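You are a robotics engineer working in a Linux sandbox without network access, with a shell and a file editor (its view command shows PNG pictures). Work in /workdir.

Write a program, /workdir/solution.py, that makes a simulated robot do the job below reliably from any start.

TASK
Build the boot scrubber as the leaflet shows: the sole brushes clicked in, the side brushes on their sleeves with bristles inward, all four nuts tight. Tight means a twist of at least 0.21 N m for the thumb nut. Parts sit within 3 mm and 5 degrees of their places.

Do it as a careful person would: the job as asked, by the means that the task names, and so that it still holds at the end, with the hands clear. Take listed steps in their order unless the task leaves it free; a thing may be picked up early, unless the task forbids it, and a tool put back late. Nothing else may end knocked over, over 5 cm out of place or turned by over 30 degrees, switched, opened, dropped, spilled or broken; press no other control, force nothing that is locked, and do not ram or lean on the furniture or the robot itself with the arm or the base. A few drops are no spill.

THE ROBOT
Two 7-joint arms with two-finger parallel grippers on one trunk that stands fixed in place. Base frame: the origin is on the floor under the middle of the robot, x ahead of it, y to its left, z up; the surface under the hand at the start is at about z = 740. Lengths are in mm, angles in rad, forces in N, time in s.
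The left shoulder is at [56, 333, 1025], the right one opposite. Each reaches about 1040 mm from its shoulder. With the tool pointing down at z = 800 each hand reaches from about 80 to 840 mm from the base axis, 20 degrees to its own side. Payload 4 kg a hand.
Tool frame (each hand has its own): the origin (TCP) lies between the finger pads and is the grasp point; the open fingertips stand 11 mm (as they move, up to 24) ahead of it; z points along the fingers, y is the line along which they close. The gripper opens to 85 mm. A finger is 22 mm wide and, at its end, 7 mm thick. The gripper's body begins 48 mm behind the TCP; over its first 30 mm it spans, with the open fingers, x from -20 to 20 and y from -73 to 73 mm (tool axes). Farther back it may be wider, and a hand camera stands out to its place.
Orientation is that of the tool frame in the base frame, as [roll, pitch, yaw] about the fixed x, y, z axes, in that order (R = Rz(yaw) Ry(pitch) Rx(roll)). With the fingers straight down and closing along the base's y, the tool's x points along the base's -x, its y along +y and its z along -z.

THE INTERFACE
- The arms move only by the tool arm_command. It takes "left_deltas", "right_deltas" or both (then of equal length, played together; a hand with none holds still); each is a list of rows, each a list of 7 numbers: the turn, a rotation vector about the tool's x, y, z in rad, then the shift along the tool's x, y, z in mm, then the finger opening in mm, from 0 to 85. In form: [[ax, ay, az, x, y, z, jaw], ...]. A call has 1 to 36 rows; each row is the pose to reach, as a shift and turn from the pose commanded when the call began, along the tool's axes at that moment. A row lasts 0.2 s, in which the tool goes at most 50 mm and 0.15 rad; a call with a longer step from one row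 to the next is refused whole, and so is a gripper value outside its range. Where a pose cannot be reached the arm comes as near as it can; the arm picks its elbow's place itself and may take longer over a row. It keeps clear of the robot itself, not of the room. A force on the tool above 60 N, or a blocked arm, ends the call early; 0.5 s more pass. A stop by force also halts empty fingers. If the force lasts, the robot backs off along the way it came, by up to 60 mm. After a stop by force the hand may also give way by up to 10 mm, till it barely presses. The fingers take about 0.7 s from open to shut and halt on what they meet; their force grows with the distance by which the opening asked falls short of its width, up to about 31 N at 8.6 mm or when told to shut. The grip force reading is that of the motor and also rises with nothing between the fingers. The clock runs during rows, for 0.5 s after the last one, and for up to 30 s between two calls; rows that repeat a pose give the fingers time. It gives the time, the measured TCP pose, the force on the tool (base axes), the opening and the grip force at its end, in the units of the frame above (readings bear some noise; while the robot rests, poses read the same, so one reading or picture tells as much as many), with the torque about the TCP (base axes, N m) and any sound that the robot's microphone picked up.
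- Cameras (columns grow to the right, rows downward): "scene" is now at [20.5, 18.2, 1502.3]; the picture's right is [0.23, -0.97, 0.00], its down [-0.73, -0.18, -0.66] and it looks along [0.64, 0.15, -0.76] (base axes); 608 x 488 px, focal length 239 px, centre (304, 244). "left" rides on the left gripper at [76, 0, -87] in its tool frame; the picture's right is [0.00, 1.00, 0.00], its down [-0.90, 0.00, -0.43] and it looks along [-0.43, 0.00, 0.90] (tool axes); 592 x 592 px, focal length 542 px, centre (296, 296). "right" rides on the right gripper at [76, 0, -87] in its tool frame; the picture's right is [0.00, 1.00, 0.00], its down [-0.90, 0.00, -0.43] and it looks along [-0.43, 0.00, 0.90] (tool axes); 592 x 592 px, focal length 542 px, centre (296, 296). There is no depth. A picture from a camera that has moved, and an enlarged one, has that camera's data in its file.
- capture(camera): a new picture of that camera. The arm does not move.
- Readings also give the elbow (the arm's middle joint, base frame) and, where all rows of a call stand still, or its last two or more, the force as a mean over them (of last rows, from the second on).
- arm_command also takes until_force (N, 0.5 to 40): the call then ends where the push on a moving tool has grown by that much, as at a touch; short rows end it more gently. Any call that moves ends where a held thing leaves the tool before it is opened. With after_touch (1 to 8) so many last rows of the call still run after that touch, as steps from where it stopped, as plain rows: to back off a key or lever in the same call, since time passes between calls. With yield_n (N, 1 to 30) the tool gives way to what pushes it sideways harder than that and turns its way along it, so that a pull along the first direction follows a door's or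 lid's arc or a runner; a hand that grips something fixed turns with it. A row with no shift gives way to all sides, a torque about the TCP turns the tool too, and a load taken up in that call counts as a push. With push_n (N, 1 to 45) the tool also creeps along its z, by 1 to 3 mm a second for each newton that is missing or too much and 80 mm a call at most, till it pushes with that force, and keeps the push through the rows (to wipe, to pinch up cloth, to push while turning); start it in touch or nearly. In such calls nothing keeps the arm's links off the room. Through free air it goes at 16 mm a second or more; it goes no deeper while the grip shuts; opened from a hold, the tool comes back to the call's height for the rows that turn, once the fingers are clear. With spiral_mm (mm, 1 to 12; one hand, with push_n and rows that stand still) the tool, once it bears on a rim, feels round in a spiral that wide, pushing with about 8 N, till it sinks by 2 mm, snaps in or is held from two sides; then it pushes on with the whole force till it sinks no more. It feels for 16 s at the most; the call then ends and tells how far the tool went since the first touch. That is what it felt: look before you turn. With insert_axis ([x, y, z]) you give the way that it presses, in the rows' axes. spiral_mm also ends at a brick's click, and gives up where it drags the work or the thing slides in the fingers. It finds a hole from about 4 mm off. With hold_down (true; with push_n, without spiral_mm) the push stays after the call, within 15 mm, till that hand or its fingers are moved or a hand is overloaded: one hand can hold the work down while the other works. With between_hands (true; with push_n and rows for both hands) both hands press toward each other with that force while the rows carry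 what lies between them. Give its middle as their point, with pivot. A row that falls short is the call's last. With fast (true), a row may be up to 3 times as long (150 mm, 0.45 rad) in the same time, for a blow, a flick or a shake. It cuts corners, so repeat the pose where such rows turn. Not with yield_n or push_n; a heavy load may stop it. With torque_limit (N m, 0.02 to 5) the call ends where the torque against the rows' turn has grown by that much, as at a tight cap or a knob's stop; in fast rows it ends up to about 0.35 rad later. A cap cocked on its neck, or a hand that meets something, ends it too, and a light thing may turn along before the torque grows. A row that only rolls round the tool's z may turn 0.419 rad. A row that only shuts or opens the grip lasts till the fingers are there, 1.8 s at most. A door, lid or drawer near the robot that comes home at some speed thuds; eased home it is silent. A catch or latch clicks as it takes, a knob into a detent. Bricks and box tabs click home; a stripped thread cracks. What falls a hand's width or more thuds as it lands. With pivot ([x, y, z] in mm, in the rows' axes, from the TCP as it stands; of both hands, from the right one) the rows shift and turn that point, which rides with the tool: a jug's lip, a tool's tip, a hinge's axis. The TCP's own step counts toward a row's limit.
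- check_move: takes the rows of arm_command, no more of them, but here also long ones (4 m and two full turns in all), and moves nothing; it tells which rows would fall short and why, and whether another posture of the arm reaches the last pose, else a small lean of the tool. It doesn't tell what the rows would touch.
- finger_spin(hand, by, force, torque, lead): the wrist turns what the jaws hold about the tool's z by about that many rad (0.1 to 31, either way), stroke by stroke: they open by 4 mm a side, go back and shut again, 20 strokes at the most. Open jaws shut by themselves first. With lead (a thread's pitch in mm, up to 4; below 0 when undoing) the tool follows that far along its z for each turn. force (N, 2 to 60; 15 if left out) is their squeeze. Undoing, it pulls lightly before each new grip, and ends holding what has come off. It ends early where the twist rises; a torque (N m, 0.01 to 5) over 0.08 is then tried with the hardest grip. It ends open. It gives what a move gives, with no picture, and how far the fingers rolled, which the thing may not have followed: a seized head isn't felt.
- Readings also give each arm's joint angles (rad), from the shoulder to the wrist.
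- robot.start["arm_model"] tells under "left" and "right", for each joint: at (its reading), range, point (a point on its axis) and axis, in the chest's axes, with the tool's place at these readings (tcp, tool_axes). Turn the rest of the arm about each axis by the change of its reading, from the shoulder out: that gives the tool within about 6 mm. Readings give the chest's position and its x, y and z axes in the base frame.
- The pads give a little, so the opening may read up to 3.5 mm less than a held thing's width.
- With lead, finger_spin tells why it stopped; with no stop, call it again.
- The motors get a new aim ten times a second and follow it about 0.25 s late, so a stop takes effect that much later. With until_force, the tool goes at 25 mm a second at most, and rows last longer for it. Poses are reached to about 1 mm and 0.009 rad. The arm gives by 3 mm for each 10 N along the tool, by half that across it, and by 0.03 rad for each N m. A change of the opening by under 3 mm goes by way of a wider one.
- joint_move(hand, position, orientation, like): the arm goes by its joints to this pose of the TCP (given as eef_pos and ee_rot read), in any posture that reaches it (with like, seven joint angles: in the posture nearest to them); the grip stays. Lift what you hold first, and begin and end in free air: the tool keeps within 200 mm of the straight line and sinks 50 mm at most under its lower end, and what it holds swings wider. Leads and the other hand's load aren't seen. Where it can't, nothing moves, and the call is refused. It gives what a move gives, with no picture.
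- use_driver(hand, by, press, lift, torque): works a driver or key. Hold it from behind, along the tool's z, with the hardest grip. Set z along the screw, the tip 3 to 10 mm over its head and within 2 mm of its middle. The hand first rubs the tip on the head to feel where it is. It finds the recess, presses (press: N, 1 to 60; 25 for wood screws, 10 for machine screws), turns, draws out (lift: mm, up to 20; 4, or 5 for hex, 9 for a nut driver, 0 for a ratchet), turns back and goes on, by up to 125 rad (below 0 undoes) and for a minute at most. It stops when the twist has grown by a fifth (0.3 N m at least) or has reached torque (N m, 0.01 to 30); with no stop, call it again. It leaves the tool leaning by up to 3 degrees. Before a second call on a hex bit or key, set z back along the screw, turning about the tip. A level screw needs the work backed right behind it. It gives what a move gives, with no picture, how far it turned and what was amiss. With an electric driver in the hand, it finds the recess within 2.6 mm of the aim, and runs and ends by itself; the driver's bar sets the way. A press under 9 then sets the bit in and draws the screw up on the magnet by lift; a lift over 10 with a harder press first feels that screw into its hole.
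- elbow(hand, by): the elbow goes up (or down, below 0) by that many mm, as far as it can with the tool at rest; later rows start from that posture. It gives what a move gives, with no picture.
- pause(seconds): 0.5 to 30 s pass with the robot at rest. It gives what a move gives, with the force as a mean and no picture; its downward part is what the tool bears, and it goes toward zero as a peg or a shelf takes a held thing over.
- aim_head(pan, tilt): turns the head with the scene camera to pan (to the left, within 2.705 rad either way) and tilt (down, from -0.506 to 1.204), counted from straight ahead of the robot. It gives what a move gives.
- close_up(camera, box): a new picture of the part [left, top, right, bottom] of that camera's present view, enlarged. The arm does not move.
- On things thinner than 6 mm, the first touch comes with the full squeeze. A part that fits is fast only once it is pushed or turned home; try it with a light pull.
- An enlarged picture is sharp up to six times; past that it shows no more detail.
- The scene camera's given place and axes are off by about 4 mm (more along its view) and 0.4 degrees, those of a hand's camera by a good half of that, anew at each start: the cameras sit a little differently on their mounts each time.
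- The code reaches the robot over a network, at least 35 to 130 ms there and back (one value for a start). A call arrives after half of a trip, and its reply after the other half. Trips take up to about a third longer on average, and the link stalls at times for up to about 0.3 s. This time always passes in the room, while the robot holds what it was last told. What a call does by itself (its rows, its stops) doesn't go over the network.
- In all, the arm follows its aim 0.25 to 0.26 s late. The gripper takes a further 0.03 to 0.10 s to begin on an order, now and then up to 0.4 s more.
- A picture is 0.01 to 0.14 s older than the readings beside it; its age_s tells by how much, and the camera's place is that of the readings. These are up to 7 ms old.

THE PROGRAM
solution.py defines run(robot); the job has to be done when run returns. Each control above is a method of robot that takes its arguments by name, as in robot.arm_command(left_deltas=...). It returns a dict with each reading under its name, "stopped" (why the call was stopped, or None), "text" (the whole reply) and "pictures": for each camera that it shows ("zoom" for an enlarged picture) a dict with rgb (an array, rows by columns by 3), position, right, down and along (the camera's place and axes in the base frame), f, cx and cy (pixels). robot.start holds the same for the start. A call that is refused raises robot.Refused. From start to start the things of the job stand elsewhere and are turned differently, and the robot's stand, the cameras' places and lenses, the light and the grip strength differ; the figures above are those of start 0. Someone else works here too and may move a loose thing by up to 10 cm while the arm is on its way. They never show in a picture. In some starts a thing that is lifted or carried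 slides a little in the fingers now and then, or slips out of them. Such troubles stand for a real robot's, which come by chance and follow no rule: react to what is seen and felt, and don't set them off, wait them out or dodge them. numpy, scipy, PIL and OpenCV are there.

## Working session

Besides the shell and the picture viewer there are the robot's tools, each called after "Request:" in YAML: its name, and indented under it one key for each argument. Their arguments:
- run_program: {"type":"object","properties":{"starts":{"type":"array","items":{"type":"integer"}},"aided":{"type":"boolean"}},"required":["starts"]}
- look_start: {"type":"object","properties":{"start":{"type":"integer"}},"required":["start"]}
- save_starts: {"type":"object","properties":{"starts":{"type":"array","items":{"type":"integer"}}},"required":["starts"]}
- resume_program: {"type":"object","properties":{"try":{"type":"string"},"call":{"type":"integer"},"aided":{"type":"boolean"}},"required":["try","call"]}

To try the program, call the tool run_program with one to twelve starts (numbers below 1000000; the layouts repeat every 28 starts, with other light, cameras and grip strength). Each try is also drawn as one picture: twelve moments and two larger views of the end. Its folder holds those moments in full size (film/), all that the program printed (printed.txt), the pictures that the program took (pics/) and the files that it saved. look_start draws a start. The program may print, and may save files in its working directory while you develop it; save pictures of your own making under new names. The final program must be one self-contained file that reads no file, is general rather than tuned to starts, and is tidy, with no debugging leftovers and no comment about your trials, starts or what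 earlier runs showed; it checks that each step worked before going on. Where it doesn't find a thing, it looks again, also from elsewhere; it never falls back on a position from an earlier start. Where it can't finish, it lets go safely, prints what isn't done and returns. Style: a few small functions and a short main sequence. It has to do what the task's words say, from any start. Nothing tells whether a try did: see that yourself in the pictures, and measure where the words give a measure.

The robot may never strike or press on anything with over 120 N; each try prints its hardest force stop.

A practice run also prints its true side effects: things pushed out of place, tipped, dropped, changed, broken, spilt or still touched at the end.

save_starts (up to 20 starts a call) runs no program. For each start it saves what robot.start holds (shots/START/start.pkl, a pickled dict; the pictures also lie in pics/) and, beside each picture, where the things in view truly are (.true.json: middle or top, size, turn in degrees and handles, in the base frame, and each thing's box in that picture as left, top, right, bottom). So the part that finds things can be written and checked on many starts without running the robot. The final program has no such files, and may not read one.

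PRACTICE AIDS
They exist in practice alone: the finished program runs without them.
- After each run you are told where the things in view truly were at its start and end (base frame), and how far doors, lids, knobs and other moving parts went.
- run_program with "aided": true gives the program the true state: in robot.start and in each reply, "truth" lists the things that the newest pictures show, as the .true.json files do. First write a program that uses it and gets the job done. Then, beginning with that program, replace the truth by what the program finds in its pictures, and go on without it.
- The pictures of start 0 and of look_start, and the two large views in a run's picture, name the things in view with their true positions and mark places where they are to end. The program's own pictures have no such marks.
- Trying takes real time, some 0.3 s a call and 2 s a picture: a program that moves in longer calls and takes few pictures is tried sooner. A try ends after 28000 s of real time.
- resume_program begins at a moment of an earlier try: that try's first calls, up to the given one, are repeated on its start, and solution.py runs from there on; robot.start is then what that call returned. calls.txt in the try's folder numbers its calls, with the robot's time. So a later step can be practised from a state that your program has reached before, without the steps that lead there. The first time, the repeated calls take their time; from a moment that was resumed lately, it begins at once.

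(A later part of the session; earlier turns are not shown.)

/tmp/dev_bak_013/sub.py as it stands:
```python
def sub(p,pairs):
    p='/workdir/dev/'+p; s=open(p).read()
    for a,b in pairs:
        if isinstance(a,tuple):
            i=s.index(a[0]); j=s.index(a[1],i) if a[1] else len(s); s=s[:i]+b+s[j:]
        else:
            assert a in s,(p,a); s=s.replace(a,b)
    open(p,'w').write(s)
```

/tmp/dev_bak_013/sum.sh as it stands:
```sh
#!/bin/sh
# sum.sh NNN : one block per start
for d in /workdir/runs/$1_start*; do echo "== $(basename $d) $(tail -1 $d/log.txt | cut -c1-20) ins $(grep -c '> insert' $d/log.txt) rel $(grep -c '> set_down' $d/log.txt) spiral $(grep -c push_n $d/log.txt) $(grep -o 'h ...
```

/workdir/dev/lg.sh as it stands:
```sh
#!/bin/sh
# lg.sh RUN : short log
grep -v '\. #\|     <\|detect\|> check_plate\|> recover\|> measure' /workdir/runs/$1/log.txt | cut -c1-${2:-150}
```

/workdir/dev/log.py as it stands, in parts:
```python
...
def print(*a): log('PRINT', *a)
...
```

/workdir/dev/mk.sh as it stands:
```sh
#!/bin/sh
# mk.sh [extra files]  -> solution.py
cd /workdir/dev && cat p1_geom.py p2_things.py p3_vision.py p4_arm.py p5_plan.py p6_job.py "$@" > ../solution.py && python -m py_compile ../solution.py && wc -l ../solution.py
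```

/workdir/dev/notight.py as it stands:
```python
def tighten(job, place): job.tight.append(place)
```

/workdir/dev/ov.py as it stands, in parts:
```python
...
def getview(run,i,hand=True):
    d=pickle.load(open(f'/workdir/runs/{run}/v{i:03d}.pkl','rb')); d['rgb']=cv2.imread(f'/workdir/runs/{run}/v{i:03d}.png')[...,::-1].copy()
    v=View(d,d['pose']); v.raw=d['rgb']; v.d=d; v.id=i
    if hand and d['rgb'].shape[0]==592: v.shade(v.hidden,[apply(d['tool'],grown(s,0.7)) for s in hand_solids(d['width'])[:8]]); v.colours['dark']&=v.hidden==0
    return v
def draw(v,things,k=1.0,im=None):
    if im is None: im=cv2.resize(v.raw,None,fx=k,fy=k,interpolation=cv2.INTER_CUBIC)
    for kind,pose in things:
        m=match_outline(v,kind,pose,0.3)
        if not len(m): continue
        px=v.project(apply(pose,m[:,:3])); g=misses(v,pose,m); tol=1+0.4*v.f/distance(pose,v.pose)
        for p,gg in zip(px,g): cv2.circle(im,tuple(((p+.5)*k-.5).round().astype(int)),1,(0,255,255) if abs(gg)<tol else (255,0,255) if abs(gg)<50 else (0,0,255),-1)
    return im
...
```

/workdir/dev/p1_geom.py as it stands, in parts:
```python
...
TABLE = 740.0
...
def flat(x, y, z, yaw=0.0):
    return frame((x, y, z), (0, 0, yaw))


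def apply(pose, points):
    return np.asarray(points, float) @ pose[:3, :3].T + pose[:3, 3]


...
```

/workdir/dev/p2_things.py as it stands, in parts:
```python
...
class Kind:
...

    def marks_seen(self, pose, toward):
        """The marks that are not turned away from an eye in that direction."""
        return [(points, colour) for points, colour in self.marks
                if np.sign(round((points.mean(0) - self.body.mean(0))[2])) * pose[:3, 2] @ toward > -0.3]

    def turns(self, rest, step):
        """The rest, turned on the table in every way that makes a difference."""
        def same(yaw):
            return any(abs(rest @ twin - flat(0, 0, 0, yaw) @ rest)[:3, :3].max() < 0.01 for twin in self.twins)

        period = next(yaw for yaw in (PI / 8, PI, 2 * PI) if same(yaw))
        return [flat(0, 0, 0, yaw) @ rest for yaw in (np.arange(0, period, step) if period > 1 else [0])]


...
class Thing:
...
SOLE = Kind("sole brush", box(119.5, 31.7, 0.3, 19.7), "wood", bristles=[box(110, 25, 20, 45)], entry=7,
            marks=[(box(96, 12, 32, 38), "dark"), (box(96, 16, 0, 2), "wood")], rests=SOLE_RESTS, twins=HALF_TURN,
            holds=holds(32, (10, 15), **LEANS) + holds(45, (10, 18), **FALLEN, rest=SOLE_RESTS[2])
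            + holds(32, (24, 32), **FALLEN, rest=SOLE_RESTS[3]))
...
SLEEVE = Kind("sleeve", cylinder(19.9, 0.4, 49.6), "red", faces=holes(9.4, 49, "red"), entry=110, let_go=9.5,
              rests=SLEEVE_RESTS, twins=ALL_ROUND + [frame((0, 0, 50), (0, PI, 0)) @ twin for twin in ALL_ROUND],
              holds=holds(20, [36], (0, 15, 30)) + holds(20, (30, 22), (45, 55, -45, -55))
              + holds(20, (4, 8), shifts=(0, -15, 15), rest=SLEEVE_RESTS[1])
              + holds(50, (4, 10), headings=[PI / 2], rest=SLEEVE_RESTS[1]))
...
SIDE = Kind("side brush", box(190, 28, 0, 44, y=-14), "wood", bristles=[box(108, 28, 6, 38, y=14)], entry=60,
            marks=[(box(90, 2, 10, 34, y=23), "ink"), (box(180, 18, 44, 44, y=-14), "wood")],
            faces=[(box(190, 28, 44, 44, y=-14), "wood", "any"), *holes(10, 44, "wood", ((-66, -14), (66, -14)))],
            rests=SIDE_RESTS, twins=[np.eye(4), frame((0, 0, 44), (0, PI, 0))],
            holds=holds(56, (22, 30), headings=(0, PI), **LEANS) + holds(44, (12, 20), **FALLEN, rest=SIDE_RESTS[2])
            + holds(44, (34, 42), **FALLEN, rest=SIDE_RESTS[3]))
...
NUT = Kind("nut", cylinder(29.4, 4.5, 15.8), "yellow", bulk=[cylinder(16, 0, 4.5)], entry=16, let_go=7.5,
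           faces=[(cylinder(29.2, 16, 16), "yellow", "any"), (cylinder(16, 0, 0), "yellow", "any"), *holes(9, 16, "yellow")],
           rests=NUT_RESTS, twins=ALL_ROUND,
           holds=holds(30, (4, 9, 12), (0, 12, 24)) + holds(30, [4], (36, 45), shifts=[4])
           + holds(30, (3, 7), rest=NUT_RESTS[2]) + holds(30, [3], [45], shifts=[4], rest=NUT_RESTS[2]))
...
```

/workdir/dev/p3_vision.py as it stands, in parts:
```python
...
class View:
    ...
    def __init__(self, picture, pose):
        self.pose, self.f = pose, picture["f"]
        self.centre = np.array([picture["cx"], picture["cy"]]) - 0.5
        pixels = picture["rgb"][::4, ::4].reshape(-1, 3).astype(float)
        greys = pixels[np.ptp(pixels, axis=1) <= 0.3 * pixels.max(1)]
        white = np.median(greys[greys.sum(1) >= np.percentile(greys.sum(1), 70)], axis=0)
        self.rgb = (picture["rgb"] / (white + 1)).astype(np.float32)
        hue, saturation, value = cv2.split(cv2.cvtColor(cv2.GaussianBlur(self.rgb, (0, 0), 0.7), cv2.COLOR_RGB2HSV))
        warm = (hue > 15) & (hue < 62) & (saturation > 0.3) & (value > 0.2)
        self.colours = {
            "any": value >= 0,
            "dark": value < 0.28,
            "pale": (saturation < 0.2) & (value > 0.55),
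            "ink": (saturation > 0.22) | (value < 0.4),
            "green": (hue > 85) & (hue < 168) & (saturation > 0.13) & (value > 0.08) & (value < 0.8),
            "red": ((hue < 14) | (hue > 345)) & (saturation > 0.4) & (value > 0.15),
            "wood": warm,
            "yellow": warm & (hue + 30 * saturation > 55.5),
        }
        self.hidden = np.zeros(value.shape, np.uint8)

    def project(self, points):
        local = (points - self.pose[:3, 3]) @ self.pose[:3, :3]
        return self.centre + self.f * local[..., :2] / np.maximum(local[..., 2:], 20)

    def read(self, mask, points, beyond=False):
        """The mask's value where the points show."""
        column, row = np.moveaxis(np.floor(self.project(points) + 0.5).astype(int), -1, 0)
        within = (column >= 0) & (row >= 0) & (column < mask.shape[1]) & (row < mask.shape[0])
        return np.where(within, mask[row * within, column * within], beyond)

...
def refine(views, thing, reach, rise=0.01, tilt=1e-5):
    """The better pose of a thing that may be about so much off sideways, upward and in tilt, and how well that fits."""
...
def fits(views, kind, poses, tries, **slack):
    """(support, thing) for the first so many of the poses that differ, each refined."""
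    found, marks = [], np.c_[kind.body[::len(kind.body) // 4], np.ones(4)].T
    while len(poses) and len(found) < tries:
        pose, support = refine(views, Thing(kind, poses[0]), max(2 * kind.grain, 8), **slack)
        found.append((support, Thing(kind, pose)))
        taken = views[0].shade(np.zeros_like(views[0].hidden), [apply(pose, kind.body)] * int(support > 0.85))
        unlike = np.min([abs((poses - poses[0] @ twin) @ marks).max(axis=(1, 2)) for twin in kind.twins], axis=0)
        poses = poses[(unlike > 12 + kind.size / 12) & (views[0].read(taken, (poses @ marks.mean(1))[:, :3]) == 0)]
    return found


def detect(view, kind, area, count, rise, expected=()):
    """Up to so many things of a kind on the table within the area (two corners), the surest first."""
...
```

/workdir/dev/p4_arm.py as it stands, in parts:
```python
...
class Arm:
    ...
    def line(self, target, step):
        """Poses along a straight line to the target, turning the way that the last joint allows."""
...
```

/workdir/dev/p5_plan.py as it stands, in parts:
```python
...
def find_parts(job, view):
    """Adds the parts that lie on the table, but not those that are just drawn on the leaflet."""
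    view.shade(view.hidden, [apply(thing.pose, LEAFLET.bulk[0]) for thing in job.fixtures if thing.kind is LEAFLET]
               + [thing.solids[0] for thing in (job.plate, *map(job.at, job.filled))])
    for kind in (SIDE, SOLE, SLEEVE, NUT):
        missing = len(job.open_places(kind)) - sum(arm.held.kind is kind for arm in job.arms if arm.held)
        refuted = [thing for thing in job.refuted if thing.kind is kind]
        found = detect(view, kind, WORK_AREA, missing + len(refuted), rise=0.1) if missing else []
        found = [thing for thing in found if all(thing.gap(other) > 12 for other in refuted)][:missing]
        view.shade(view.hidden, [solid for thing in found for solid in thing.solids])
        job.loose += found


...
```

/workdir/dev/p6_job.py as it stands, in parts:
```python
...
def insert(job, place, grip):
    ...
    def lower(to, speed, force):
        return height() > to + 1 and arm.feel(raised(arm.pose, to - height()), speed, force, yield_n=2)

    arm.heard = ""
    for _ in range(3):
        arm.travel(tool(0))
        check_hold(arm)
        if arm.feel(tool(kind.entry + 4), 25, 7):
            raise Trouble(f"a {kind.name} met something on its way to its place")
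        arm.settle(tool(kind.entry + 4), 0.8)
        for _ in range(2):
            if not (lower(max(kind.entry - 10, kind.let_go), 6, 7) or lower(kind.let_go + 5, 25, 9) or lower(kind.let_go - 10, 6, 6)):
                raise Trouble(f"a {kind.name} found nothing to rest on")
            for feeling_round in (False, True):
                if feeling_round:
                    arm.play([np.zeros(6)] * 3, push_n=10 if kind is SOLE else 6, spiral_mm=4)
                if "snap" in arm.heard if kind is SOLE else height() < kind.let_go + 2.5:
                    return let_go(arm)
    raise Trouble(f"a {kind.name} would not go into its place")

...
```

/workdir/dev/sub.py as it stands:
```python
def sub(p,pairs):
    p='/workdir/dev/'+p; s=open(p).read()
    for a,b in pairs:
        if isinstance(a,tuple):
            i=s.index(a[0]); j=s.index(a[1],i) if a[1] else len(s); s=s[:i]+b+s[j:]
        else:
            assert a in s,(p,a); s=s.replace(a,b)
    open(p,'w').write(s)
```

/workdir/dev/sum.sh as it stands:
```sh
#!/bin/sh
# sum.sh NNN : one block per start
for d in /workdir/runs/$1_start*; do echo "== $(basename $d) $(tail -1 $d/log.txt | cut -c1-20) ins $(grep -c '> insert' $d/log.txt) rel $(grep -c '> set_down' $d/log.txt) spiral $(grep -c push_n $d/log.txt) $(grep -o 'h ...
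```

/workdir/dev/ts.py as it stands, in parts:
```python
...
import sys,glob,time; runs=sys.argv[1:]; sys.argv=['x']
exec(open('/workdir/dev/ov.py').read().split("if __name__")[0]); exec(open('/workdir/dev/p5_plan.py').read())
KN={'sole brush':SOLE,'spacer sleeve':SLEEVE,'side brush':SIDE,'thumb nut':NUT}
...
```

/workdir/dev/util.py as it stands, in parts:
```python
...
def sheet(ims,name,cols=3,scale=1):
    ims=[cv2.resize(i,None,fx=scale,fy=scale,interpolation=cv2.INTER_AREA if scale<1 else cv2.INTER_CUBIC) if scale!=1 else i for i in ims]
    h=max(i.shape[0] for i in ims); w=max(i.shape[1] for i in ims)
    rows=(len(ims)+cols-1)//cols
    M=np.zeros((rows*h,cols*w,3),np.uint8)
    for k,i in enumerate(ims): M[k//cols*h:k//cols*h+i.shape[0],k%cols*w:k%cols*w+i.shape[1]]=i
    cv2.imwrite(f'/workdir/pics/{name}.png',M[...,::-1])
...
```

View /workdir/pics/ov.png

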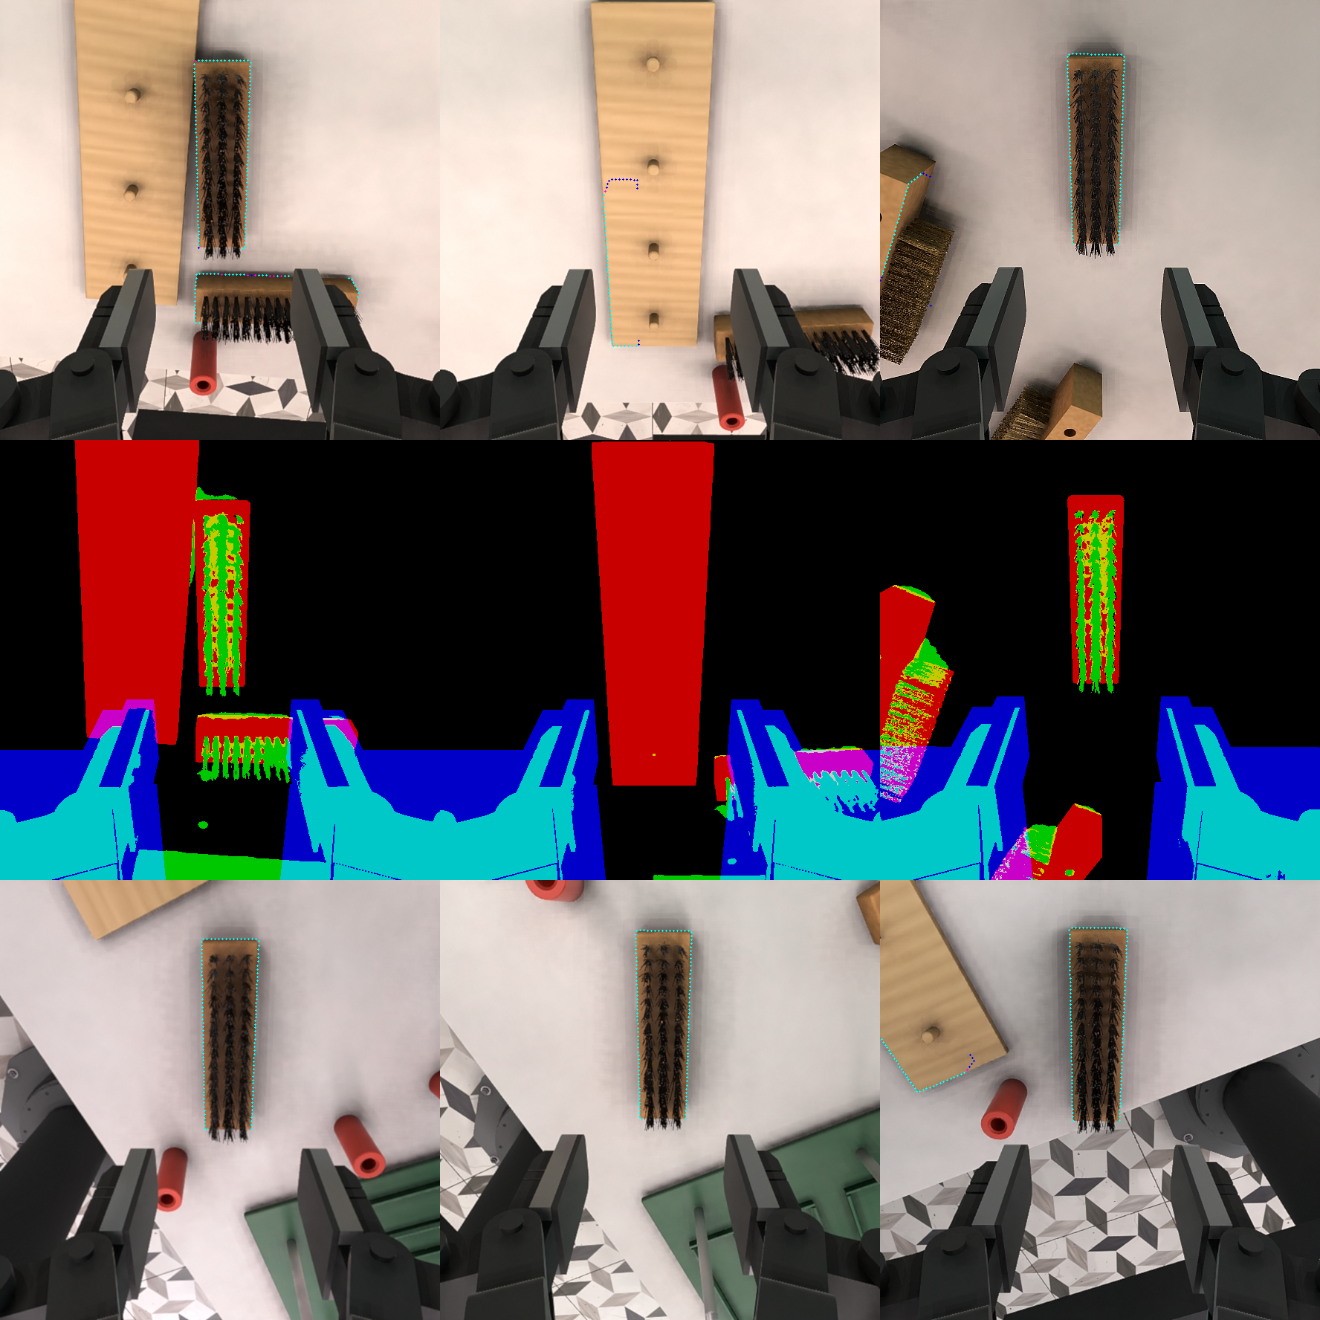

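```bash
cd /workdir && cat > /tmp/d3.py <<'EOF'
import sys,time; sys.argv=['x']
exec(open('/workdir/dev/ov.py').read().split("if __name__")[0])
ims=[]
v=getview('015_start9',54); t=Thing(SOLE,flat(366-4,29-9,740,np.radians(79)))
p,s=refine([v],t,16,1.5); print(p[:3,3],s); ims.append(draw(v,[(SOLE,p)])[:400,150:450])
for v in (v,getview('015_start26',44),getview('015_start18',19),getview('015_start4',19)):
    if v.id!=54: ims.append(v.raw[:400,150:450])
    ims.append(np.dstack([v.colours['wood']*200,v.colours['dark']*200,v.hidden*200]).astype(np.uint8)[:400,150:450])
sheet(ims,'ov',4)
EOF
python /tmp/d3.py
```

```text
[366.18  29.2  739.59] 0.9663865546218487
```

View /workdir/pics/ov.png

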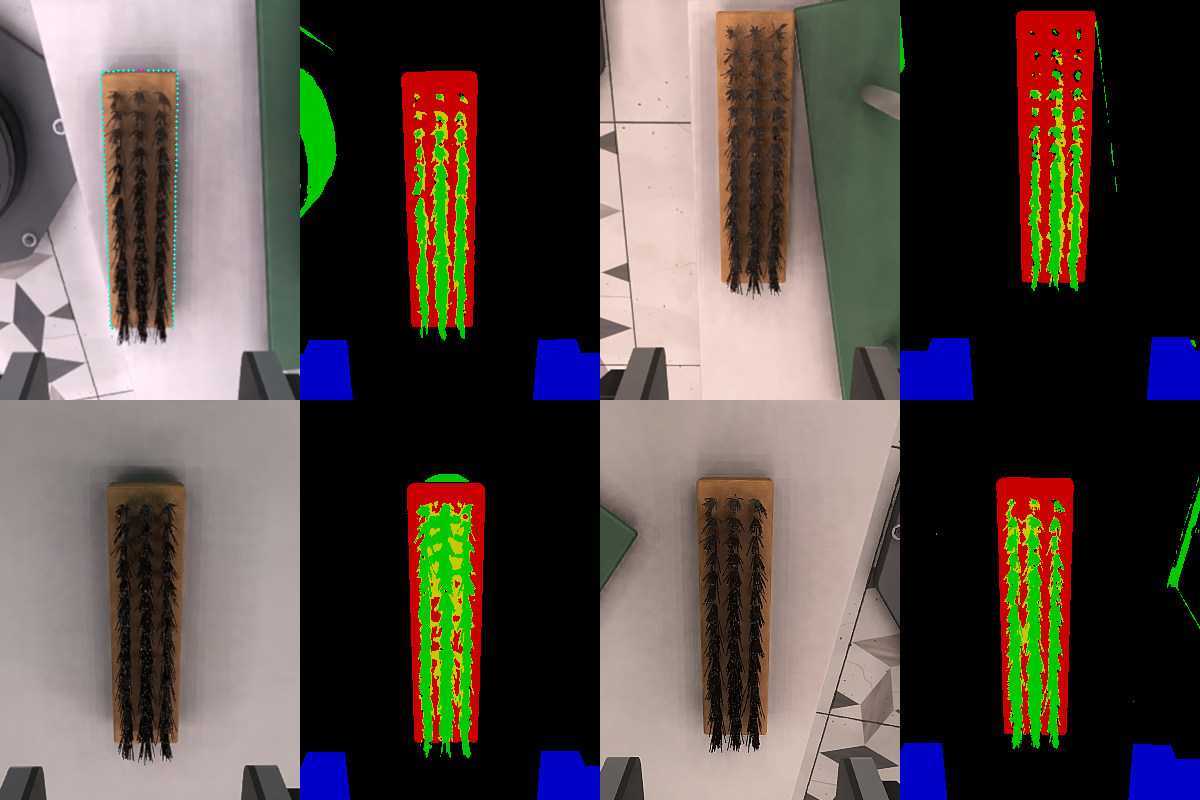

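```bash
cd /workdir && cat > /tmp/d3.py <<'EOF'
import sys,time; sys.argv=['x']
exec(open('/workdir/dev/ov.py').read().split("if __name__")[0])
ims=[]
v=getview('015_start9',54)
_m=match_outline
def match_outline(view,kind,pose,reach):
    m=_m(view,kind,pose,reach); REC.append((pose,m)); return m
for yaw in (72,76,82,86):
    REC=[]; t=Thing(SOLE,flat(366-6,29-11,740,np.radians(yaw)))
    p,s=refine([v],t,16,1.5); print(yaw,p[:3,3],s,[ (r[0][:2,3]-[366,29]).round(1).tolist() for r in REC])
    if s<.9 and not ims:
        for pose,m in REC[:4]:
            im=v.raw.copy()
            for a,b in zip(v.project(apply(pose,m[:,:3])),m[:,5:]):
                cv2.circle(im,tuple(a.round().astype(int)),1,(0,0,255),-1)
                if np.isfinite(b).all(): cv2.line(im,tuple(a.round().astype(int)),tuple(b.round().astype(int)),(0,255,0))
            ims.append(im[:400,150:450])
if ims: sheet(ims,'ov',4)
EOF
python /tmp/d3.py
```

```text
72 [366.17  29.2  739.58] 0.9747899159663865 [[-6.0, -11.0], [1.0, -0.3], [0.1, -0.1], [0.1, -0.1], [0.1, 0.1]]
76 [366.18  29.23 739.59] 0.9747899159663865 [[-6.0, -11.0], [0.1, -0.6], [0.1, 0.1], [0.1, 0.0], [0.2, 0.2]]
82 [366.17  29.19 739.57] 0.9663865546218487 [[-6.0, -11.0], [-1.3, -0.3], [0.0, -0.1], [0.2, -0.0], [0.1, 0.1]]
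86 [366.18  29.2  739.62] 0.9663865546218487 [[-6.0, -11.0], [-1.2, 1.5], [0.0, -0.0], [0.1, -0.0], [0.2, 0.1]]
```

View /workdir/pics/ov.png

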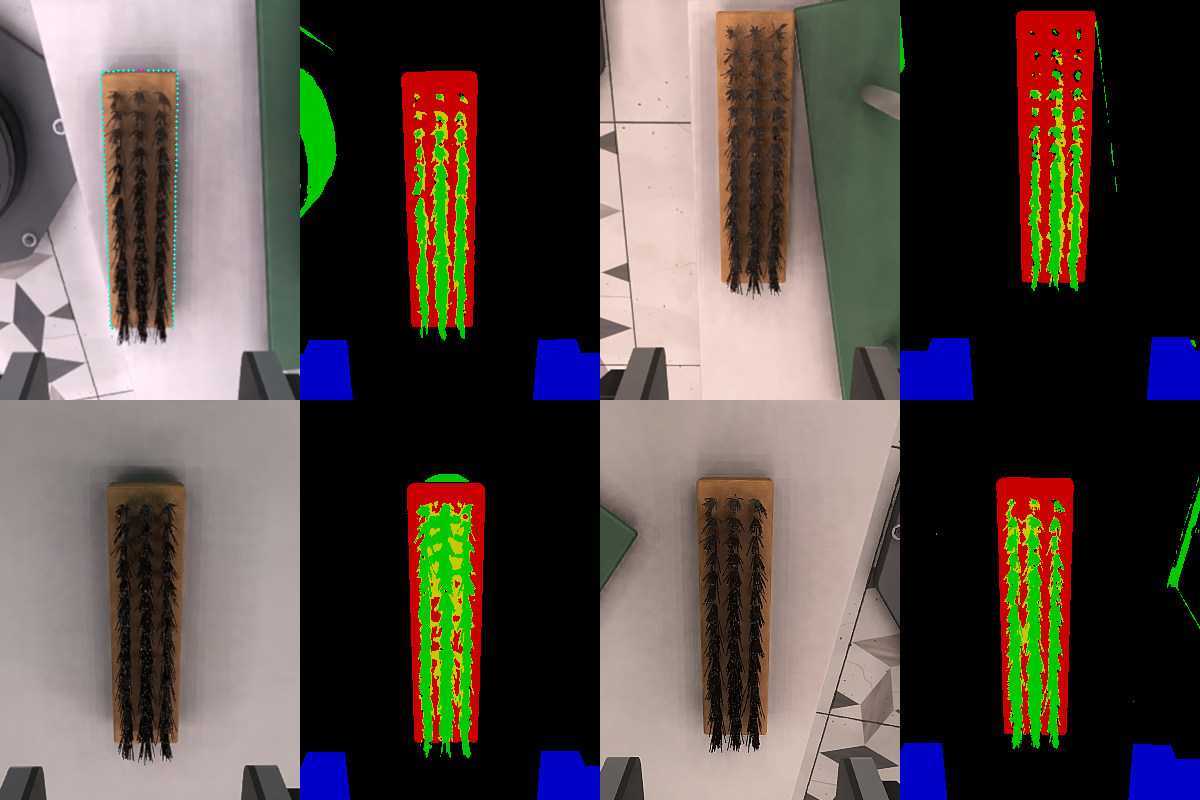

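```bash
cd /workdir && python - <<'EOF'
exec(open('dev/sub.py').read())
sub('p3_vision.py',[('max(2 * kind.grain, 8), **slack)','np.clip(kind.size / 7, 8, 16), **slack)'),
('''        self.colours = {
            "any": value >= 0,
            "dark": value < 0.28,
''','''        dark = ((value < 0.28) | (value < 0.4) & (saturation < 0.3) & (cv2.blur(warm * 1.0, (15, 15)) > 0.3)).astype(np.uint8)
        tufts = np.ones([int(3 * self.f / max(pose[2, 3] - TABLE, 150)) * 2 + 1] * 2, np.uint8)
        self.colours = {
            "any": value >= 0,
            "dark": cv2.morphologyEx(dark, cv2.MORPH_CLOSE, tufts) > 0,
''')])
sub('p3_vision.py',[('''        dark = ((value < 0.28) | (value < 0.4) & (saturation < 0.3) & (cv2.blur(warm * 1.0, (15, 15)) > 0.3)).astype(np.uint8)
        tufts = np.ones([int(3 * self.f / max(pose[2, 3] - TABLE, 150)) * 2 + 1] * 2, np.uint8)
''','''        tuft_gap = np.ones([int(3 * self.f / max(pose[2, 3] - TABLE, 150)) * 2 + 1] * 2, np.uint8)
'''),('cv2.morphologyEx(dark, cv2.MORPH_CLOSE, tufts) > 0','cv2.morphologyEx(np.uint8(value < 0.3), cv2.MORPH_CLOSE, tuft_gap) > 0')])
sub('p6_job.py',[('lower(kind.let_go - 10, 6, 6)','lower(-8, 6, 6)')])
EOF
(python dev/thv.py 015_start0 015_start1 015_start4 013_start22 011_start2 > /tmp/a.txt 2>&1; python dev/ts.py 011_start2:16 013_start1:2 015_start9:16 015_start26:16 >> /tmp/a.txt) & (python dev/thv.py 015_start18 015_start9 015_start26 013_start13 013_start26 013_start4 > /tmp/b.txt 2>&1; python dev/ts.py 013_start13:16 013_start22:16 015_start18:16 015_start4:16 >>/tmp/b.txt); wait; cat /tmp/a.txt /tmp/b.txt
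```

```text
015_start0 24 
  v32 sole brush NONE [378.0, 351.0, 762.0] tilt 0 
  v37 sole brush NONE [378.0, 351.0, 762.0] tilt 0
015_start1 17
015_start4 1
013_start22 23 
  v83 side brush NONE [593.0, 391.0, 774.0] tilt 7 
  v115 side brush e10 r0 [593.0, 391.0, 774.0] tilt 7  
011_start2 16
011_start2 16 20s 2 13 
013_start1 2 31s 2 13 
015_start9 16 25s 2 13 slee[600. 418. 765.]r0e11 
015_start26 16 20s 2 13 slee[593. 281. 765.]r0e10 slee[480. 347. 750.]r1e1 
015_start18 16
015_start9 7
015_start26 6
013_start13 15
013_start26 5
013_start4 7 
  v33 sole brush e22 r2 [543.0, 296.0, 758.0] tilt 105 FALSE [[541.0, 317.0, 759.0]] 
  v34 sole brush e22 r2 [543.0, 296.0, 758.0] tilt 105 FALSE [[542.0, 317.0, 760.0]] 
  v59 sole brush NONE [510.0, 303.0, 799.0] tilt 10 
  v77 sole brush NONE [510.0, 303.0, 799.0] tilt 10
013_start13 16 21s 2 13 slee[481. 527. 750.]r1e3 
013_start22 16 23s 2 13 
015_start18 16 29s 2 13 slee[506. 376. 750.]r1e3 
015_start4 16 26s 2 13 
```

```bash
cd /workdir && python - <<'EOF'
exec(open('dev/sub.py').read())
sub('p2_things.py',[(('''    def marks_seen''','''    def turns'''),'''    def marks_seen(self, pose, toward):
        """The marks, as far as the body does not hide them from an eye in that direction."""
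        ray = np.arange(4, 100, 4)[:, None, None] * (toward @ pose[:3, :3]) - self.body.mean(0)
        seen = [(points[(abs(points + ray) > np.ptp(self.body, axis=0) / 2 - 2.5).any(2).all(0)], colour)
                for points, colour in self.marks]
        return [(points, colour) for points, colour in seen if len(points) > 9]

''')])
EOF
(python dev/thv.py 015_start0 015_start1 013_start22 > /tmp/a.txt 2>&1; python dev/ts.py 011_start2:16 013_start1:2 015_start9:16 013_start26:50 >> /tmp/a.txt) & (python dev/thv.py 015_start18 015_start9 015_start26 013_start13 013_start4 > /tmp/b.txt 2>&1; python dev/ts.py 013_start13:16 013_start22:16 013_start4:23 015_start4:16 >>/tmp/b.txt); wait; cat /tmp/a.txt /tmp/b.txt; dev/lg.sh 015_start18 130 | grep -A9 "slipped" | grep -v "fit\|held dev" | head -60
```

```text
015_start0 24 
  v32 sole brush NONE [378.0, 351.0, 762.0] tilt 0 
  v37 sole brush NONE [378.0, 351.0, 762.0] tilt 0
015_start1 17
013_start22 23 
  v83 side brush NONE [593.0, 391.0, 774.0] tilt 7 
  v115 side brush e9 r0 [593.0, 391.0, 774.0] tilt 7  
011_start2 16 19s 2 13 
013_start1 2 19s 2 13 
015_start9 16 21s 2 13 slee[600. 418. 765.]r0e11 
013_start26 50 18s 2 13 sole[588.  -9. 763.]r3e2 sole[666. 316. 763.]r3e183 slee[592. 283. 765.]r0e11 slee[479. 349. 750.]r1e3 MISS ('sole bru', [626.0, -207.0, 772.0], 0)
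015_start18 16
015_start9 7
015_start26 6
013_start13 15
013_start4 7 
  v33 sole brush e22 r2 [543.0, 296.0, 758.0] tilt 105 FALSE [[541.0, 317.0, 759.0]] 
  v34 sole brush e22 r2 [543.0, 296.0, 758.0] tilt 105 FALSE [[541.0, 317.0, 760.0]] 
  v59 sole brush NONE [510.0, 303.0, 799.0] tilt 10 
  v77 sole brush e36 r0 [510.0, 303.0, 799.0] tilt 10 FALSE [[508.0, 301.0, 763.0]]
013_start13 16 18s 2 13 slee[481. 527. 750.]r1e3 
013_start22 16 20s 2 13 
013_start4 23 20s 2 12 MISS ('sole bru', [542.0, 299.0, 759.0], 102)
015_start4 16 21s 2 13 
  242.0  !! TROUBLE a sole brush slipped from the fingers
  242.0 PRINT trouble: a sole brush slipped from the fingers
  243.0 > survey
  267.6      plate [548.05 -79.89 740.  ] y90.17 t0
  267.6 extent [ 348.07 -708.75  970.68  543.15] filled 1
--
  378.7   !! TROUBLE a sole brush slipped from the fingers
  378.7  !! TROUBLE a sole brush slipped from the fingers
  378.7 PRINT trouble: a sole brush slipped from the fingers
  380.3 > survey
  411.1      plate [548.02 -79.61 740.  ] y90.17 t0
  411.1 extent [ 348.07 -708.75  970.68  543.15] filled 2
  411.1 > take <sole brush [548.41 132.2  740.  ] y-0.53 t0> <left c0.3 hold [ 0.   0.  33.5] h-0.0 l[0. 0.]>
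--
 1020.8  !! TROUBLE a side brush slipped from the fingers
 1020.8 PRINT trouble: a side brush slipped from the fingers
 1021.8 > survey
 1045.9      plate [547.99 -79.61 740.  ] y90.18 t0
 1045.9 extent [ 348.07 -708.75  970.68  543.15] filled 7
```

```bash
cd /workdir && python - <<'EOF'
exec(open('dev/sub.py').read())
sub('p5_plan.py',[('''    for kind in (SIDE, SOLE, SLEEVE, NUT):
        missing''','''    for kind in (SLEEVE, SIDE, SOLE, NUT):
        missing'''),
('[solid for thing in found for solid in thing.solids])','[solid for thing in found + job.fixtures for solid in thing.solids])'),
('''but not those that are just drawn on the leaflet."""''','''but not those drawn on the leaflet. Only sleeves stand on the board."""''')])
EOF
cat > /tmp/d3.py <<'EOF'
import sys,time; sys.argv=['x']
exec(open('/workdir/dev/ov.py').read().split("if __name__")[0])
ims=[]
for i in (33,34):
    v=getview('013_start4',i); c=np.array([543,296.])
    found=detect(v,SOLE,(c-40,c+40),2,1.5)
    im=draw(v,[(SOLE,t.pose) for t in found])
    for t in found:
        for p in v.project(apply(t.pose,SOLE.marks[0][0])): cv2.circle(im,tuple(p.round().astype(int)),2,(255,0,0),-1)
    ims+=[im[:450,100:500],np.dstack([v.colours['wood']*200,v.colours['dark']*200,v.hidden*200]).astype(np.uint8)[:450,100:500]]
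sheet(ims[:3],'ov',3)
EOF
python /tmp/d3.py
```

```text
(no output)
```

View /workdir/pics/ov.png

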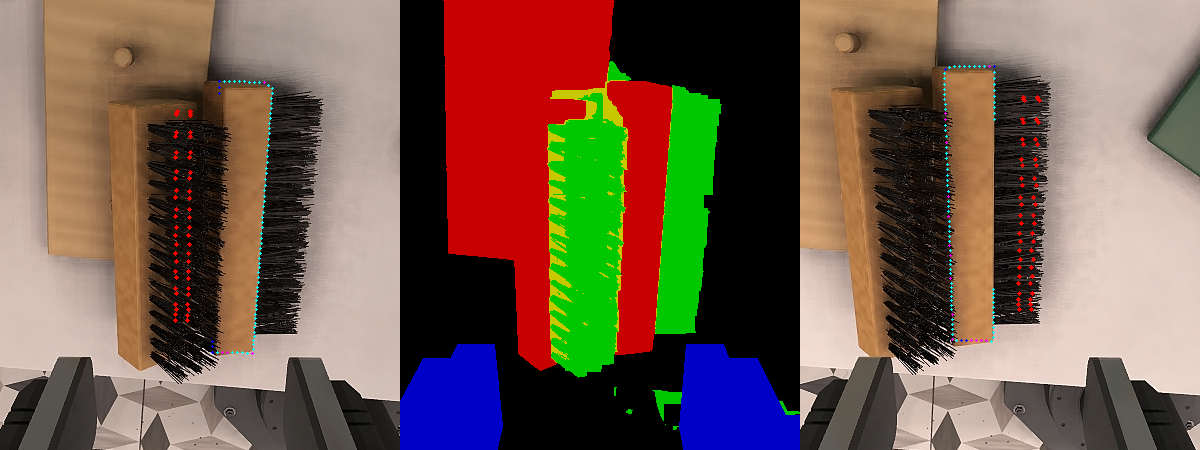

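```bash
cd /workdir && dev/mk.sh log.py notight.py
```

```text
1324 ../solution.py
```

Request:
run_program:
  starts: [1,4,26,18,9,19]
  aided: true

```text
start 1: the program ran to its end; ended at 928 s after 593 calls; force stops 0; side effects: none; picture: runs/016_start1/film.png
truly, at the start (base frame, mm): scrubber plate middle [585.0, -103.0, 799.0], turned -92.0 degrees; side brush middle [539.0, -274.0, 762.0], turned -1.0 degrees; side brush middle [605.0, -540.0, 762.0], turned 16.0 degrees; spacer sleeve middle [436.0, 287.0, 765.0], turned -160.0 degrees; spacer sleeve middle [426.0, -38.0, 765.0], turned -41.0 degrees; spacer sleeve middle [790.0, -38.0, 765.0], turned -31.0 degrees; spacer sleeve middle [870.0, 179.0, 765.0], turned 130.0 degrees; sole brush middle [738.0, 89.0, 762.0], turned -93.0 degrees; sole brush middle [609.0, 99.0, 762.0], turned -43.0 degrees; sole brush middle [454.0, 215.0, 762.0], turned 156.0 degrees; thumb nut middle [750.0, -271.0, 748.0], turned 38.0 degrees; thumb nut middle [667.0, -401.0, 748.0], turned -61.0 degrees; thumb nut middle [615.0, -390.0, 748.0], turned -83.0 degrees; thumb nut middle [758.0, -336.0, 748.0], turned 110.0 degrees
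truly, at the end (base frame, mm): scrubber plate middle [585.0, -103.0, 799.0], turned -92.0 degrees; side brush middle [588.0, -25.0, 821.0], turned 178.0 degrees; side brush middle [584.0, -181.0, 821.0], turned -1.0 degrees; spacer sleeve middle [522.0, -10.0, 774.0], turned 169.0 degrees; spacer sleeve middle [517.0, -193.0, 774.0], turned -56.0 degrees; spacer sleeve middle [654.0, -14.0, 774.0], turned 64.0 degrees; sole brush middle [585.0, -103.0, 772.0], turned 89.0 degrees; sole brush middle [519.0, -101.0, 772.0], turned -92.0 degrees; sole brush middle [651.0, -105.0, 772.0], turned -91.0 degrees; thumb nut middle [522.0, -9.0, 858.0], turned 88.0 degrees; thumb nut middle [649.0, -197.0, 858.0], turned -51.0 degrees; thumb nut middle [517.0, -193.0, 858.0], turned -83.0 degrees; thumb nut middle [654.0, -13.0, 858.0], turned 142.0 degrees

start 4: the program ran to its end; ended at 1356 s after 638 calls; force stops 0; side effects: none; picture: runs/016_start4/film.png
truly, at the start (base frame, mm): scrubber plate middle [688.0, 15.0, 799.0], turned -116.0 degrees; side brush middle [562.0, -215.0, 762.0], turned -19.0 degrees; side brush middle [578.0, -434.0, 762.0], turned -165.0 degrees; spacer sleeve middle [619.0, 453.0, 765.0], turned 81.0 degrees; spacer sleeve middle [708.0, 265.0, 765.0], turned -127.0 degrees; spacer sleeve middle [753.0, 218.0, 765.0], turned 3.0 degrees; spacer sleeve middle [547.0, 459.0, 765.0], turned -68.0 degrees; sole brush middle [617.0, 233.0, 762.0], turned 174.0 degrees; sole brush middle [908.0, 209.0, 762.0], turned -171.0 degrees; sole brush middle [491.0, -19.0, 762.0], turned 101.0 degrees; thumb nut middle [868.0, -288.0, 748.0], turned -55.0 degrees; thumb nut middle [787.0, -262.0, 748.0], turned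 -13.0 degrees; thumb nut middle [753.0, -511.0, 748.0], turned -133.0 degrees; thumb nut middle [729.0, -371.0, 748.0], turned 67.0 degrees
truly, at the end (base frame, mm): scrubber plate middle [612.0, 63.0, 799.0], turned -117.0 degrees; side brush middle [562.0, -215.0, 762.0], turned -19.0 degrees; side brush middle [578.0, -434.0, 762.0], turned -165.0 degrees; spacer sleeve middle [482.0, 503.0, 765.0], turned 173.0 degrees; spacer sleeve middle [708.0, 265.0, 765.0], turned -127.0 degrees; spacer sleeve middle [753.0, 218.0, 765.0], turned 3.0 degrees; spacer sleeve middle [661.0, 505.0, 765.0], turned -60.0 degrees; sole brush middle [554.0, 94.0, 772.0], turned -118.0 degrees; sole brush middle [473.0, 253.0, 799.0], turned 179.0 degrees; sole brush middle [612.0, 63.0, 772.0], turned -117.0 degrees; thumb nut middle [868.0, -288.0, 748.0], turned -55.0 degrees; thumb nut middle [787.0, -262.0, 748.0], turned -13.0 degrees; thumb nut middle [753.0, -511.0, 748.0], turned -133.0 degrees; thumb nut middle [729.0, -371.0, 748.0], turned 67.0 degrees

start 26: the program ran to its end; ended at 1505 s after 726 calls; force stops 0; side effects: none; picture: runs/016_start26/film.png
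truly, at the start (base frame, mm): scrubber plate middle [707.0, -83.0, 799.0], turned -169.0 degrees; side brush middle [680.0, -276.0, 762.0], turned 0.0 degrees; side brush middle [536.0, -437.0, 762.0], turned 125.0 degrees; spacer sleeve middle [485.0, 22.0, 765.0], turned 21.0 degrees; spacer sleeve middle [611.0, 458.0, 765.0], turned -125.0 degrees; spacer sleeve middle [588.0, 277.0, 773.0], turned 122.0 degrees; spacer sleeve middle [481.0, 346.0, 750.0], turned -96.0 degrees; sole brush middle [551.0, 174.0, 762.0], turned -117.0 degrees; sole brush middle [509.0, -85.0, 762.0], turned 58.0 degrees; sole brush middle [679.0, 123.0, 762.0], turned 146.0 degrees; thumb nut middle [744.0, -411.0, 748.0], turned 161.0 degrees; thumb nut middle [855.0, -315.0, 748.0], turned -177.0 degrees; thumb nut middle [652.0, -397.0, 748.0], turned -2.0 degrees
truly, at the end (base frame, mm): scrubber plate middle [615.0, -145.0, 799.0], turned -169.0 degrees; side brush middle [528.0, -598.0, 762.0], turned -60.0 degrees; side brush middle [536.0, -437.0, 762.0], turned 125.0 degrees; spacer sleeve middle [485.0, 22.0, 765.0], turned 21.0 degrees; spacer sleeve middle [611.0, 458.0, 765.0], turned -125.0 degrees; spacer sleeve middle [504.0, 153.0, 765.0], turned -163.0 degrees; spacer sleeve middle [480.0, 453.0, 750.0], turned -30.0 degrees; sole brush middle [602.0, -81.0, 772.0], turned -169.0 degrees; sole brush middle [628.0, -210.0, 772.0], turned 11.0 degrees; sole brush middle [591.0, 60.0, 799.0], turned -45.0 degrees; thumb nut middle [744.0, -411.0, 748.0], turned 161.0 degrees; thumb nut middle [855.0, -440.0, 748.0], turned 73.0 degrees; thumb nut middle [855.0, -315.0, 748.0], turned -177.0 degrees; thumb nut middle [652.0, -397.0, 748.0], turned -2.0 degrees

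start 18: the program ran to its end; ended at 799 s after 407 calls; force stops 0; side effects: none; picture: runs/016_start18/film.png
truly, at the start (base frame, mm): scrubber plate middle [548.0, -80.0, 799.0], turned -90.0 degrees; side brush middle [567.0, -324.0, 762.0], turned -37.0 degrees; side brush middle [499.0, -570.0, 762.0], turned -168.0 degrees; spacer sleeve middle [358.0, 78.0, 765.0], turned 101.0 degrees; spacer sleeve middle [392.0, 240.0, 765.0], turned -6.0 degrees; spacer sleeve middle [726.0, 297.0, 765.0], turned 61.0 degrees; spacer sleeve middle [508.0, 374.0, 750.0], turned -2.0 degrees; sole brush middle [613.0, 168.0, 762.0], turned 3.0 degrees; sole brush middle [393.0, -97.0, 762.0], turned 98.0 degrees; sole brush middle [834.0, 268.0, 762.0], turned -103.0 degrees; thumb nut middle [655.0, -442.0, 748.0], turned -22.0 degrees; thumb nut middle [741.0, -61.0, 748.0], turned -104.0 degrees; thumb nut middle [561.0, -461.0, 748.0], turned 135.0 degrees; thumb nut middle [724.0, -137.0, 748.0], turned 97.0 degrees
truly, at the end (base frame, mm): scrubber plate middle [548.0, -80.0, 799.0], turned -90.0 degrees; side brush middle [567.0, -324.0, 762.0], turned -37.0 degrees; side brush middle [499.0, -570.0, 762.0], turned -168.0 degrees; spacer sleeve middle [358.0, 78.0, 765.0], turned 101.0 degrees; spacer sleeve middle [392.0, 240.0, 765.0], turned -6.0 degrees; spacer sleeve middle [726.0, 297.0, 765.0], turned 61.0 degrees; spacer sleeve middle [508.0, 374.0, 750.0], turned -2.0 degrees; sole brush middle [482.0, -80.0, 772.0], turned -90.0 degrees; sole brush middle [614.0, -80.0, 772.0], turned 90.0 degrees; sole brush middle [891.0, 252.0, 756.0], turned -102.0 degrees; thumb nut middle [655.0, -442.0, 748.0], turned -22.0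 degrees; thumb nut middle [741.0, -61.0, 748.0], turned -104.0 degrees; thumb nut middle [561.0, -461.0, 748.0], turned 135.0 degrees; thumb nut middle [724.0, -137.0, 748.0], turned 97.0 degrees; shoe nozzle middle [640.0, 925.0, 793.0], turned -90.0 degrees

start 9: the program ran to its end; ended at 1074 s after 641 calls; force stops 0; side effects: none; picture: runs/016_start9/film.png
truly, at the start (base frame, mm): scrubber plate middle [530.0, 34.0, 799.0], turned -94.0 degrees; side brush middle [734.0, -480.0, 762.0], turned -176.0 degrees; side brush middle [500.0, -417.0, 762.0], turned 135.0 degrees; spacer sleeve middle [625.0, 203.0, 765.0], turned 59.0 degrees; spacer sleeve middle [554.0, 263.0, 765.0], turned 102.0 degrees; spacer sleeve middle [626.0, 269.0, 765.0], turned 88.0 degrees; spacer sleeve middle [595.0, 412.0, 773.0], turned -162.0 degrees; sole brush middle [366.0, 29.0, 762.0], turned -101.0 degrees; sole brush middle [515.0, 561.0, 762.0], turned 11.0 degrees; sole brush middle [462.0, 250.0, 762.0], turned 134.0 degrees; thumb nut middle [682.0, -107.0, 748.0], turned -36.0 degrees; thumb nut middle [430.0, -189.0, 748.0], turned -77.0 degrees; thumb nut middle [703.0, 17.0, 748.0], turned 82.0 degrees; thumb nut middle [521.0, -264.0, 748.0], turned 44.0 degrees
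truly, at the end (base frame, mm): scrubber plate middle [530.0, 34.0, 799.0], turned -94.0 degrees; side brush middle [524.0, -44.0, 821.0], turned -4.0 degrees; side brush middle [537.0, 112.0, 821.0], turned 176.0 degrees; spacer sleeve middle [603.0, 121.0, 774.0], turned 98.0 degrees; spacer sleeve middle [472.0, 131.0, 774.0], turned 79.0 degrees; spacer sleeve middle [458.0, -53.0, 774.0], turned 52.0 degrees; spacer sleeve middle [589.0, -63.0, 774.0], turned 153.0 degrees; sole brush middle [530.0, 34.0, 772.0], turned -94.0 degrees; sole brush middle [596.0, 29.0, 772.0], turned -94.0 degrees; sole brush middle [464.0, 39.0, 772.0], turned 86.0 degrees; thumb nut middle [682.0, -107.0, 748.0], turned -36.0 degrees; thumb nut middle [457.0, -53.0, 858.0], turned -99.0 degrees; thumb nut middle [703.0, 17.0, 748.0], turned 82.0 degrees; thumb nut middle [589.0, -63.0, 858.0], turned 31.0 degrees

start 19: the program ran to its end; ended at 1089 s after 655 calls; force stops 0; side effects: none; picture: runs/016_start19/film.png
truly, at the start (base frame, mm): scrubber plate middle [643.0, -93.0, 799.0], turned -87.0 degrees; side brush middle [609.0, -310.0, 762.0], turned -179.0 degrees; side brush middle [563.0, -495.0, 762.0], turned -96.0 degrees; spacer sleeve middle [694.0, 154.0, 765.0], turned 153.0 degrees; spacer sleeve middle [817.0, -12.0, 765.0], turned 134.0 degrees; spacer sleeve middle [481.0, 194.0, 765.0], turned 126.0 degrees; spacer sleeve middle [651.0, 229.0, 765.0], turned 19.0 degrees; sole brush middle [594.0, 134.0, 762.0], turned -136.0 degrees; sole brush middle [784.0, 207.0, 762.0], turned 92.0 degrees; sole brush middle [469.0, 50.0, 762.0], turned -92.0 degrees; thumb nut middle [724.0, -563.0, 748.0], turned 7.0 degrees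; thumb nut middle [809.0, -144.0, 748.0], turned 135.0 degrees; thumb nut middle [747.0, -280.0, 748.0], turned 143.0 degrees; thumb nut middle [768.0, -353.0, 748.0], turned -167.0 degrees
truly, at the end (base frame, mm): scrubber plate middle [613.0, -68.0, 799.0], turned -88.0 degrees; side brush middle [610.0, 11.0, 821.0], turned -178.0 degrees; side brush middle [615.0, -145.0, 821.0], turned 2.0 degrees; spacer sleeve middle [551.0, -162.0, 774.0], turned 101.0 degrees; spacer sleeve middle [683.0, -157.0, 774.0], turned 169.0 degrees; spacer sleeve middle [544.0, 22.0, 774.0], turned 101.0 degrees; spacer sleeve middle [676.0, 26.0, 774.0], turned 8.0 degrees; sole brush middle [547.0, -70.0, 772.0], turned 92.0 degrees; sole brush middle [679.0, -65.0, 772.0], turned -88.0 degrees; sole brush middle [613.0, -68.0, 772.0], turned -88.0 degrees; thumb nut middle [544.0, 22.0, 858.0], turned 74.0 degrees; thumb nut middle [676.0, 27.0, 858.0], turned 129.0 degrees; thumb nut middle [550.0, -162.0, 858.0], turned 157.0 degrees; thumb nut middle [682.0, -157.0, 858.0], turned -122.0 degrees
```

```bash
cd /workdir && dev/sum.sh 016
```

```text
== 016_start1   927.7 cpu 89.45318 ins 13 rel 5 spiral 1  3 heard: snap 
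  816.4 the fingers missed a nut
  918.4 The boot scrubber is built.
== 016_start18   798.8 cpu 212.2482 ins 2 rel 0 spiral 1  2 heard: snap 1 heard: thud 
  290.1 a sole brush slipped from the fingers
  386.2 no hand can get at a sole brush
  479.6 no hand can get at a sole brush
  578.2 no hand can get at a sole brush
  678.2 no hand can get at a sole brush
  778.8 no hand can get at a sole brush
  778.8 Not fitted: ['sole brush', 'sleeve', 'sleeve', 'sleeve', 'sleeve', 'side brush', 'side brush', 'nut', 
== 016_start19  1089.3 cpu 153.4047 ins 13 rel 6 spiral 0  3 heard: snap 
 1080.7 The boot scrubber is built.
== 016_start26  1505.5 cpu 415.5409 ins 3 rel 5 spiral 0  2 heard: snap 2 heard: thud 
  571.1 a sole brush slipped from the fingers
  712.8 a sole brush slipped from the fingers
  777.5 a sole brush is not where it was
  894.7 a sole brush is not where it was
 1015.5 no hand can get at a sole brush
 1166.4 no hand can get at a sole brush
 1257.2 no hand can get at a sole brush
 1359.4 no hand can get at a sole brush
 1483.9 no hand can get at a sole brush
 1483.9 Not fitted: ['sole brush', 'sleeve', 'sleeve', 'sleeve', 'sleeve', 'side brush', 'side brush', 'nut', 
== 016_start4  1356.2 cpu 356.6435 ins 2 rel 6 spiral 0  2 heard: snap 2 heard: thud 
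  198.3 a sole brush slipped from the fingers
  521.6 a sole brush slipped from the fingers
  658.8 a sole brush slipped from the fingers
  786.1 the right arm did not arrive: None
  959.5 no hand can get at a sole brush
 1057.6 no hand can get at a sole brush
 1151.1 no hand can get at a sole brush
 1246.5 no hand can get at a sole brush
 1341.1 no hand can get at a sole brush
 1341.1 Not fitted: ['sole brush', 'sleeve', 'sleeve', 'sleeve', 'sleeve', 'side brush', 'side brush', 'nut', 
== 016_start9  1073.6 cpu 151.8433 ins 15 rel 4 spiral 0  3 heard: snap 
  625.6 a nut has shifted too far in the fingers
  721.9 a nut has shifted too far in the fingers
  817.0 a nut has shifted too far in the fingers
  915.5 a nut has shifted too far in the fingers
  997.1 a nut is not where it was
 1059.2 a nut has shifted too far in the fingers
 1059.2 Not fitted: ['nut', 'nut', 'nut'] - nuts not tight: 4
```

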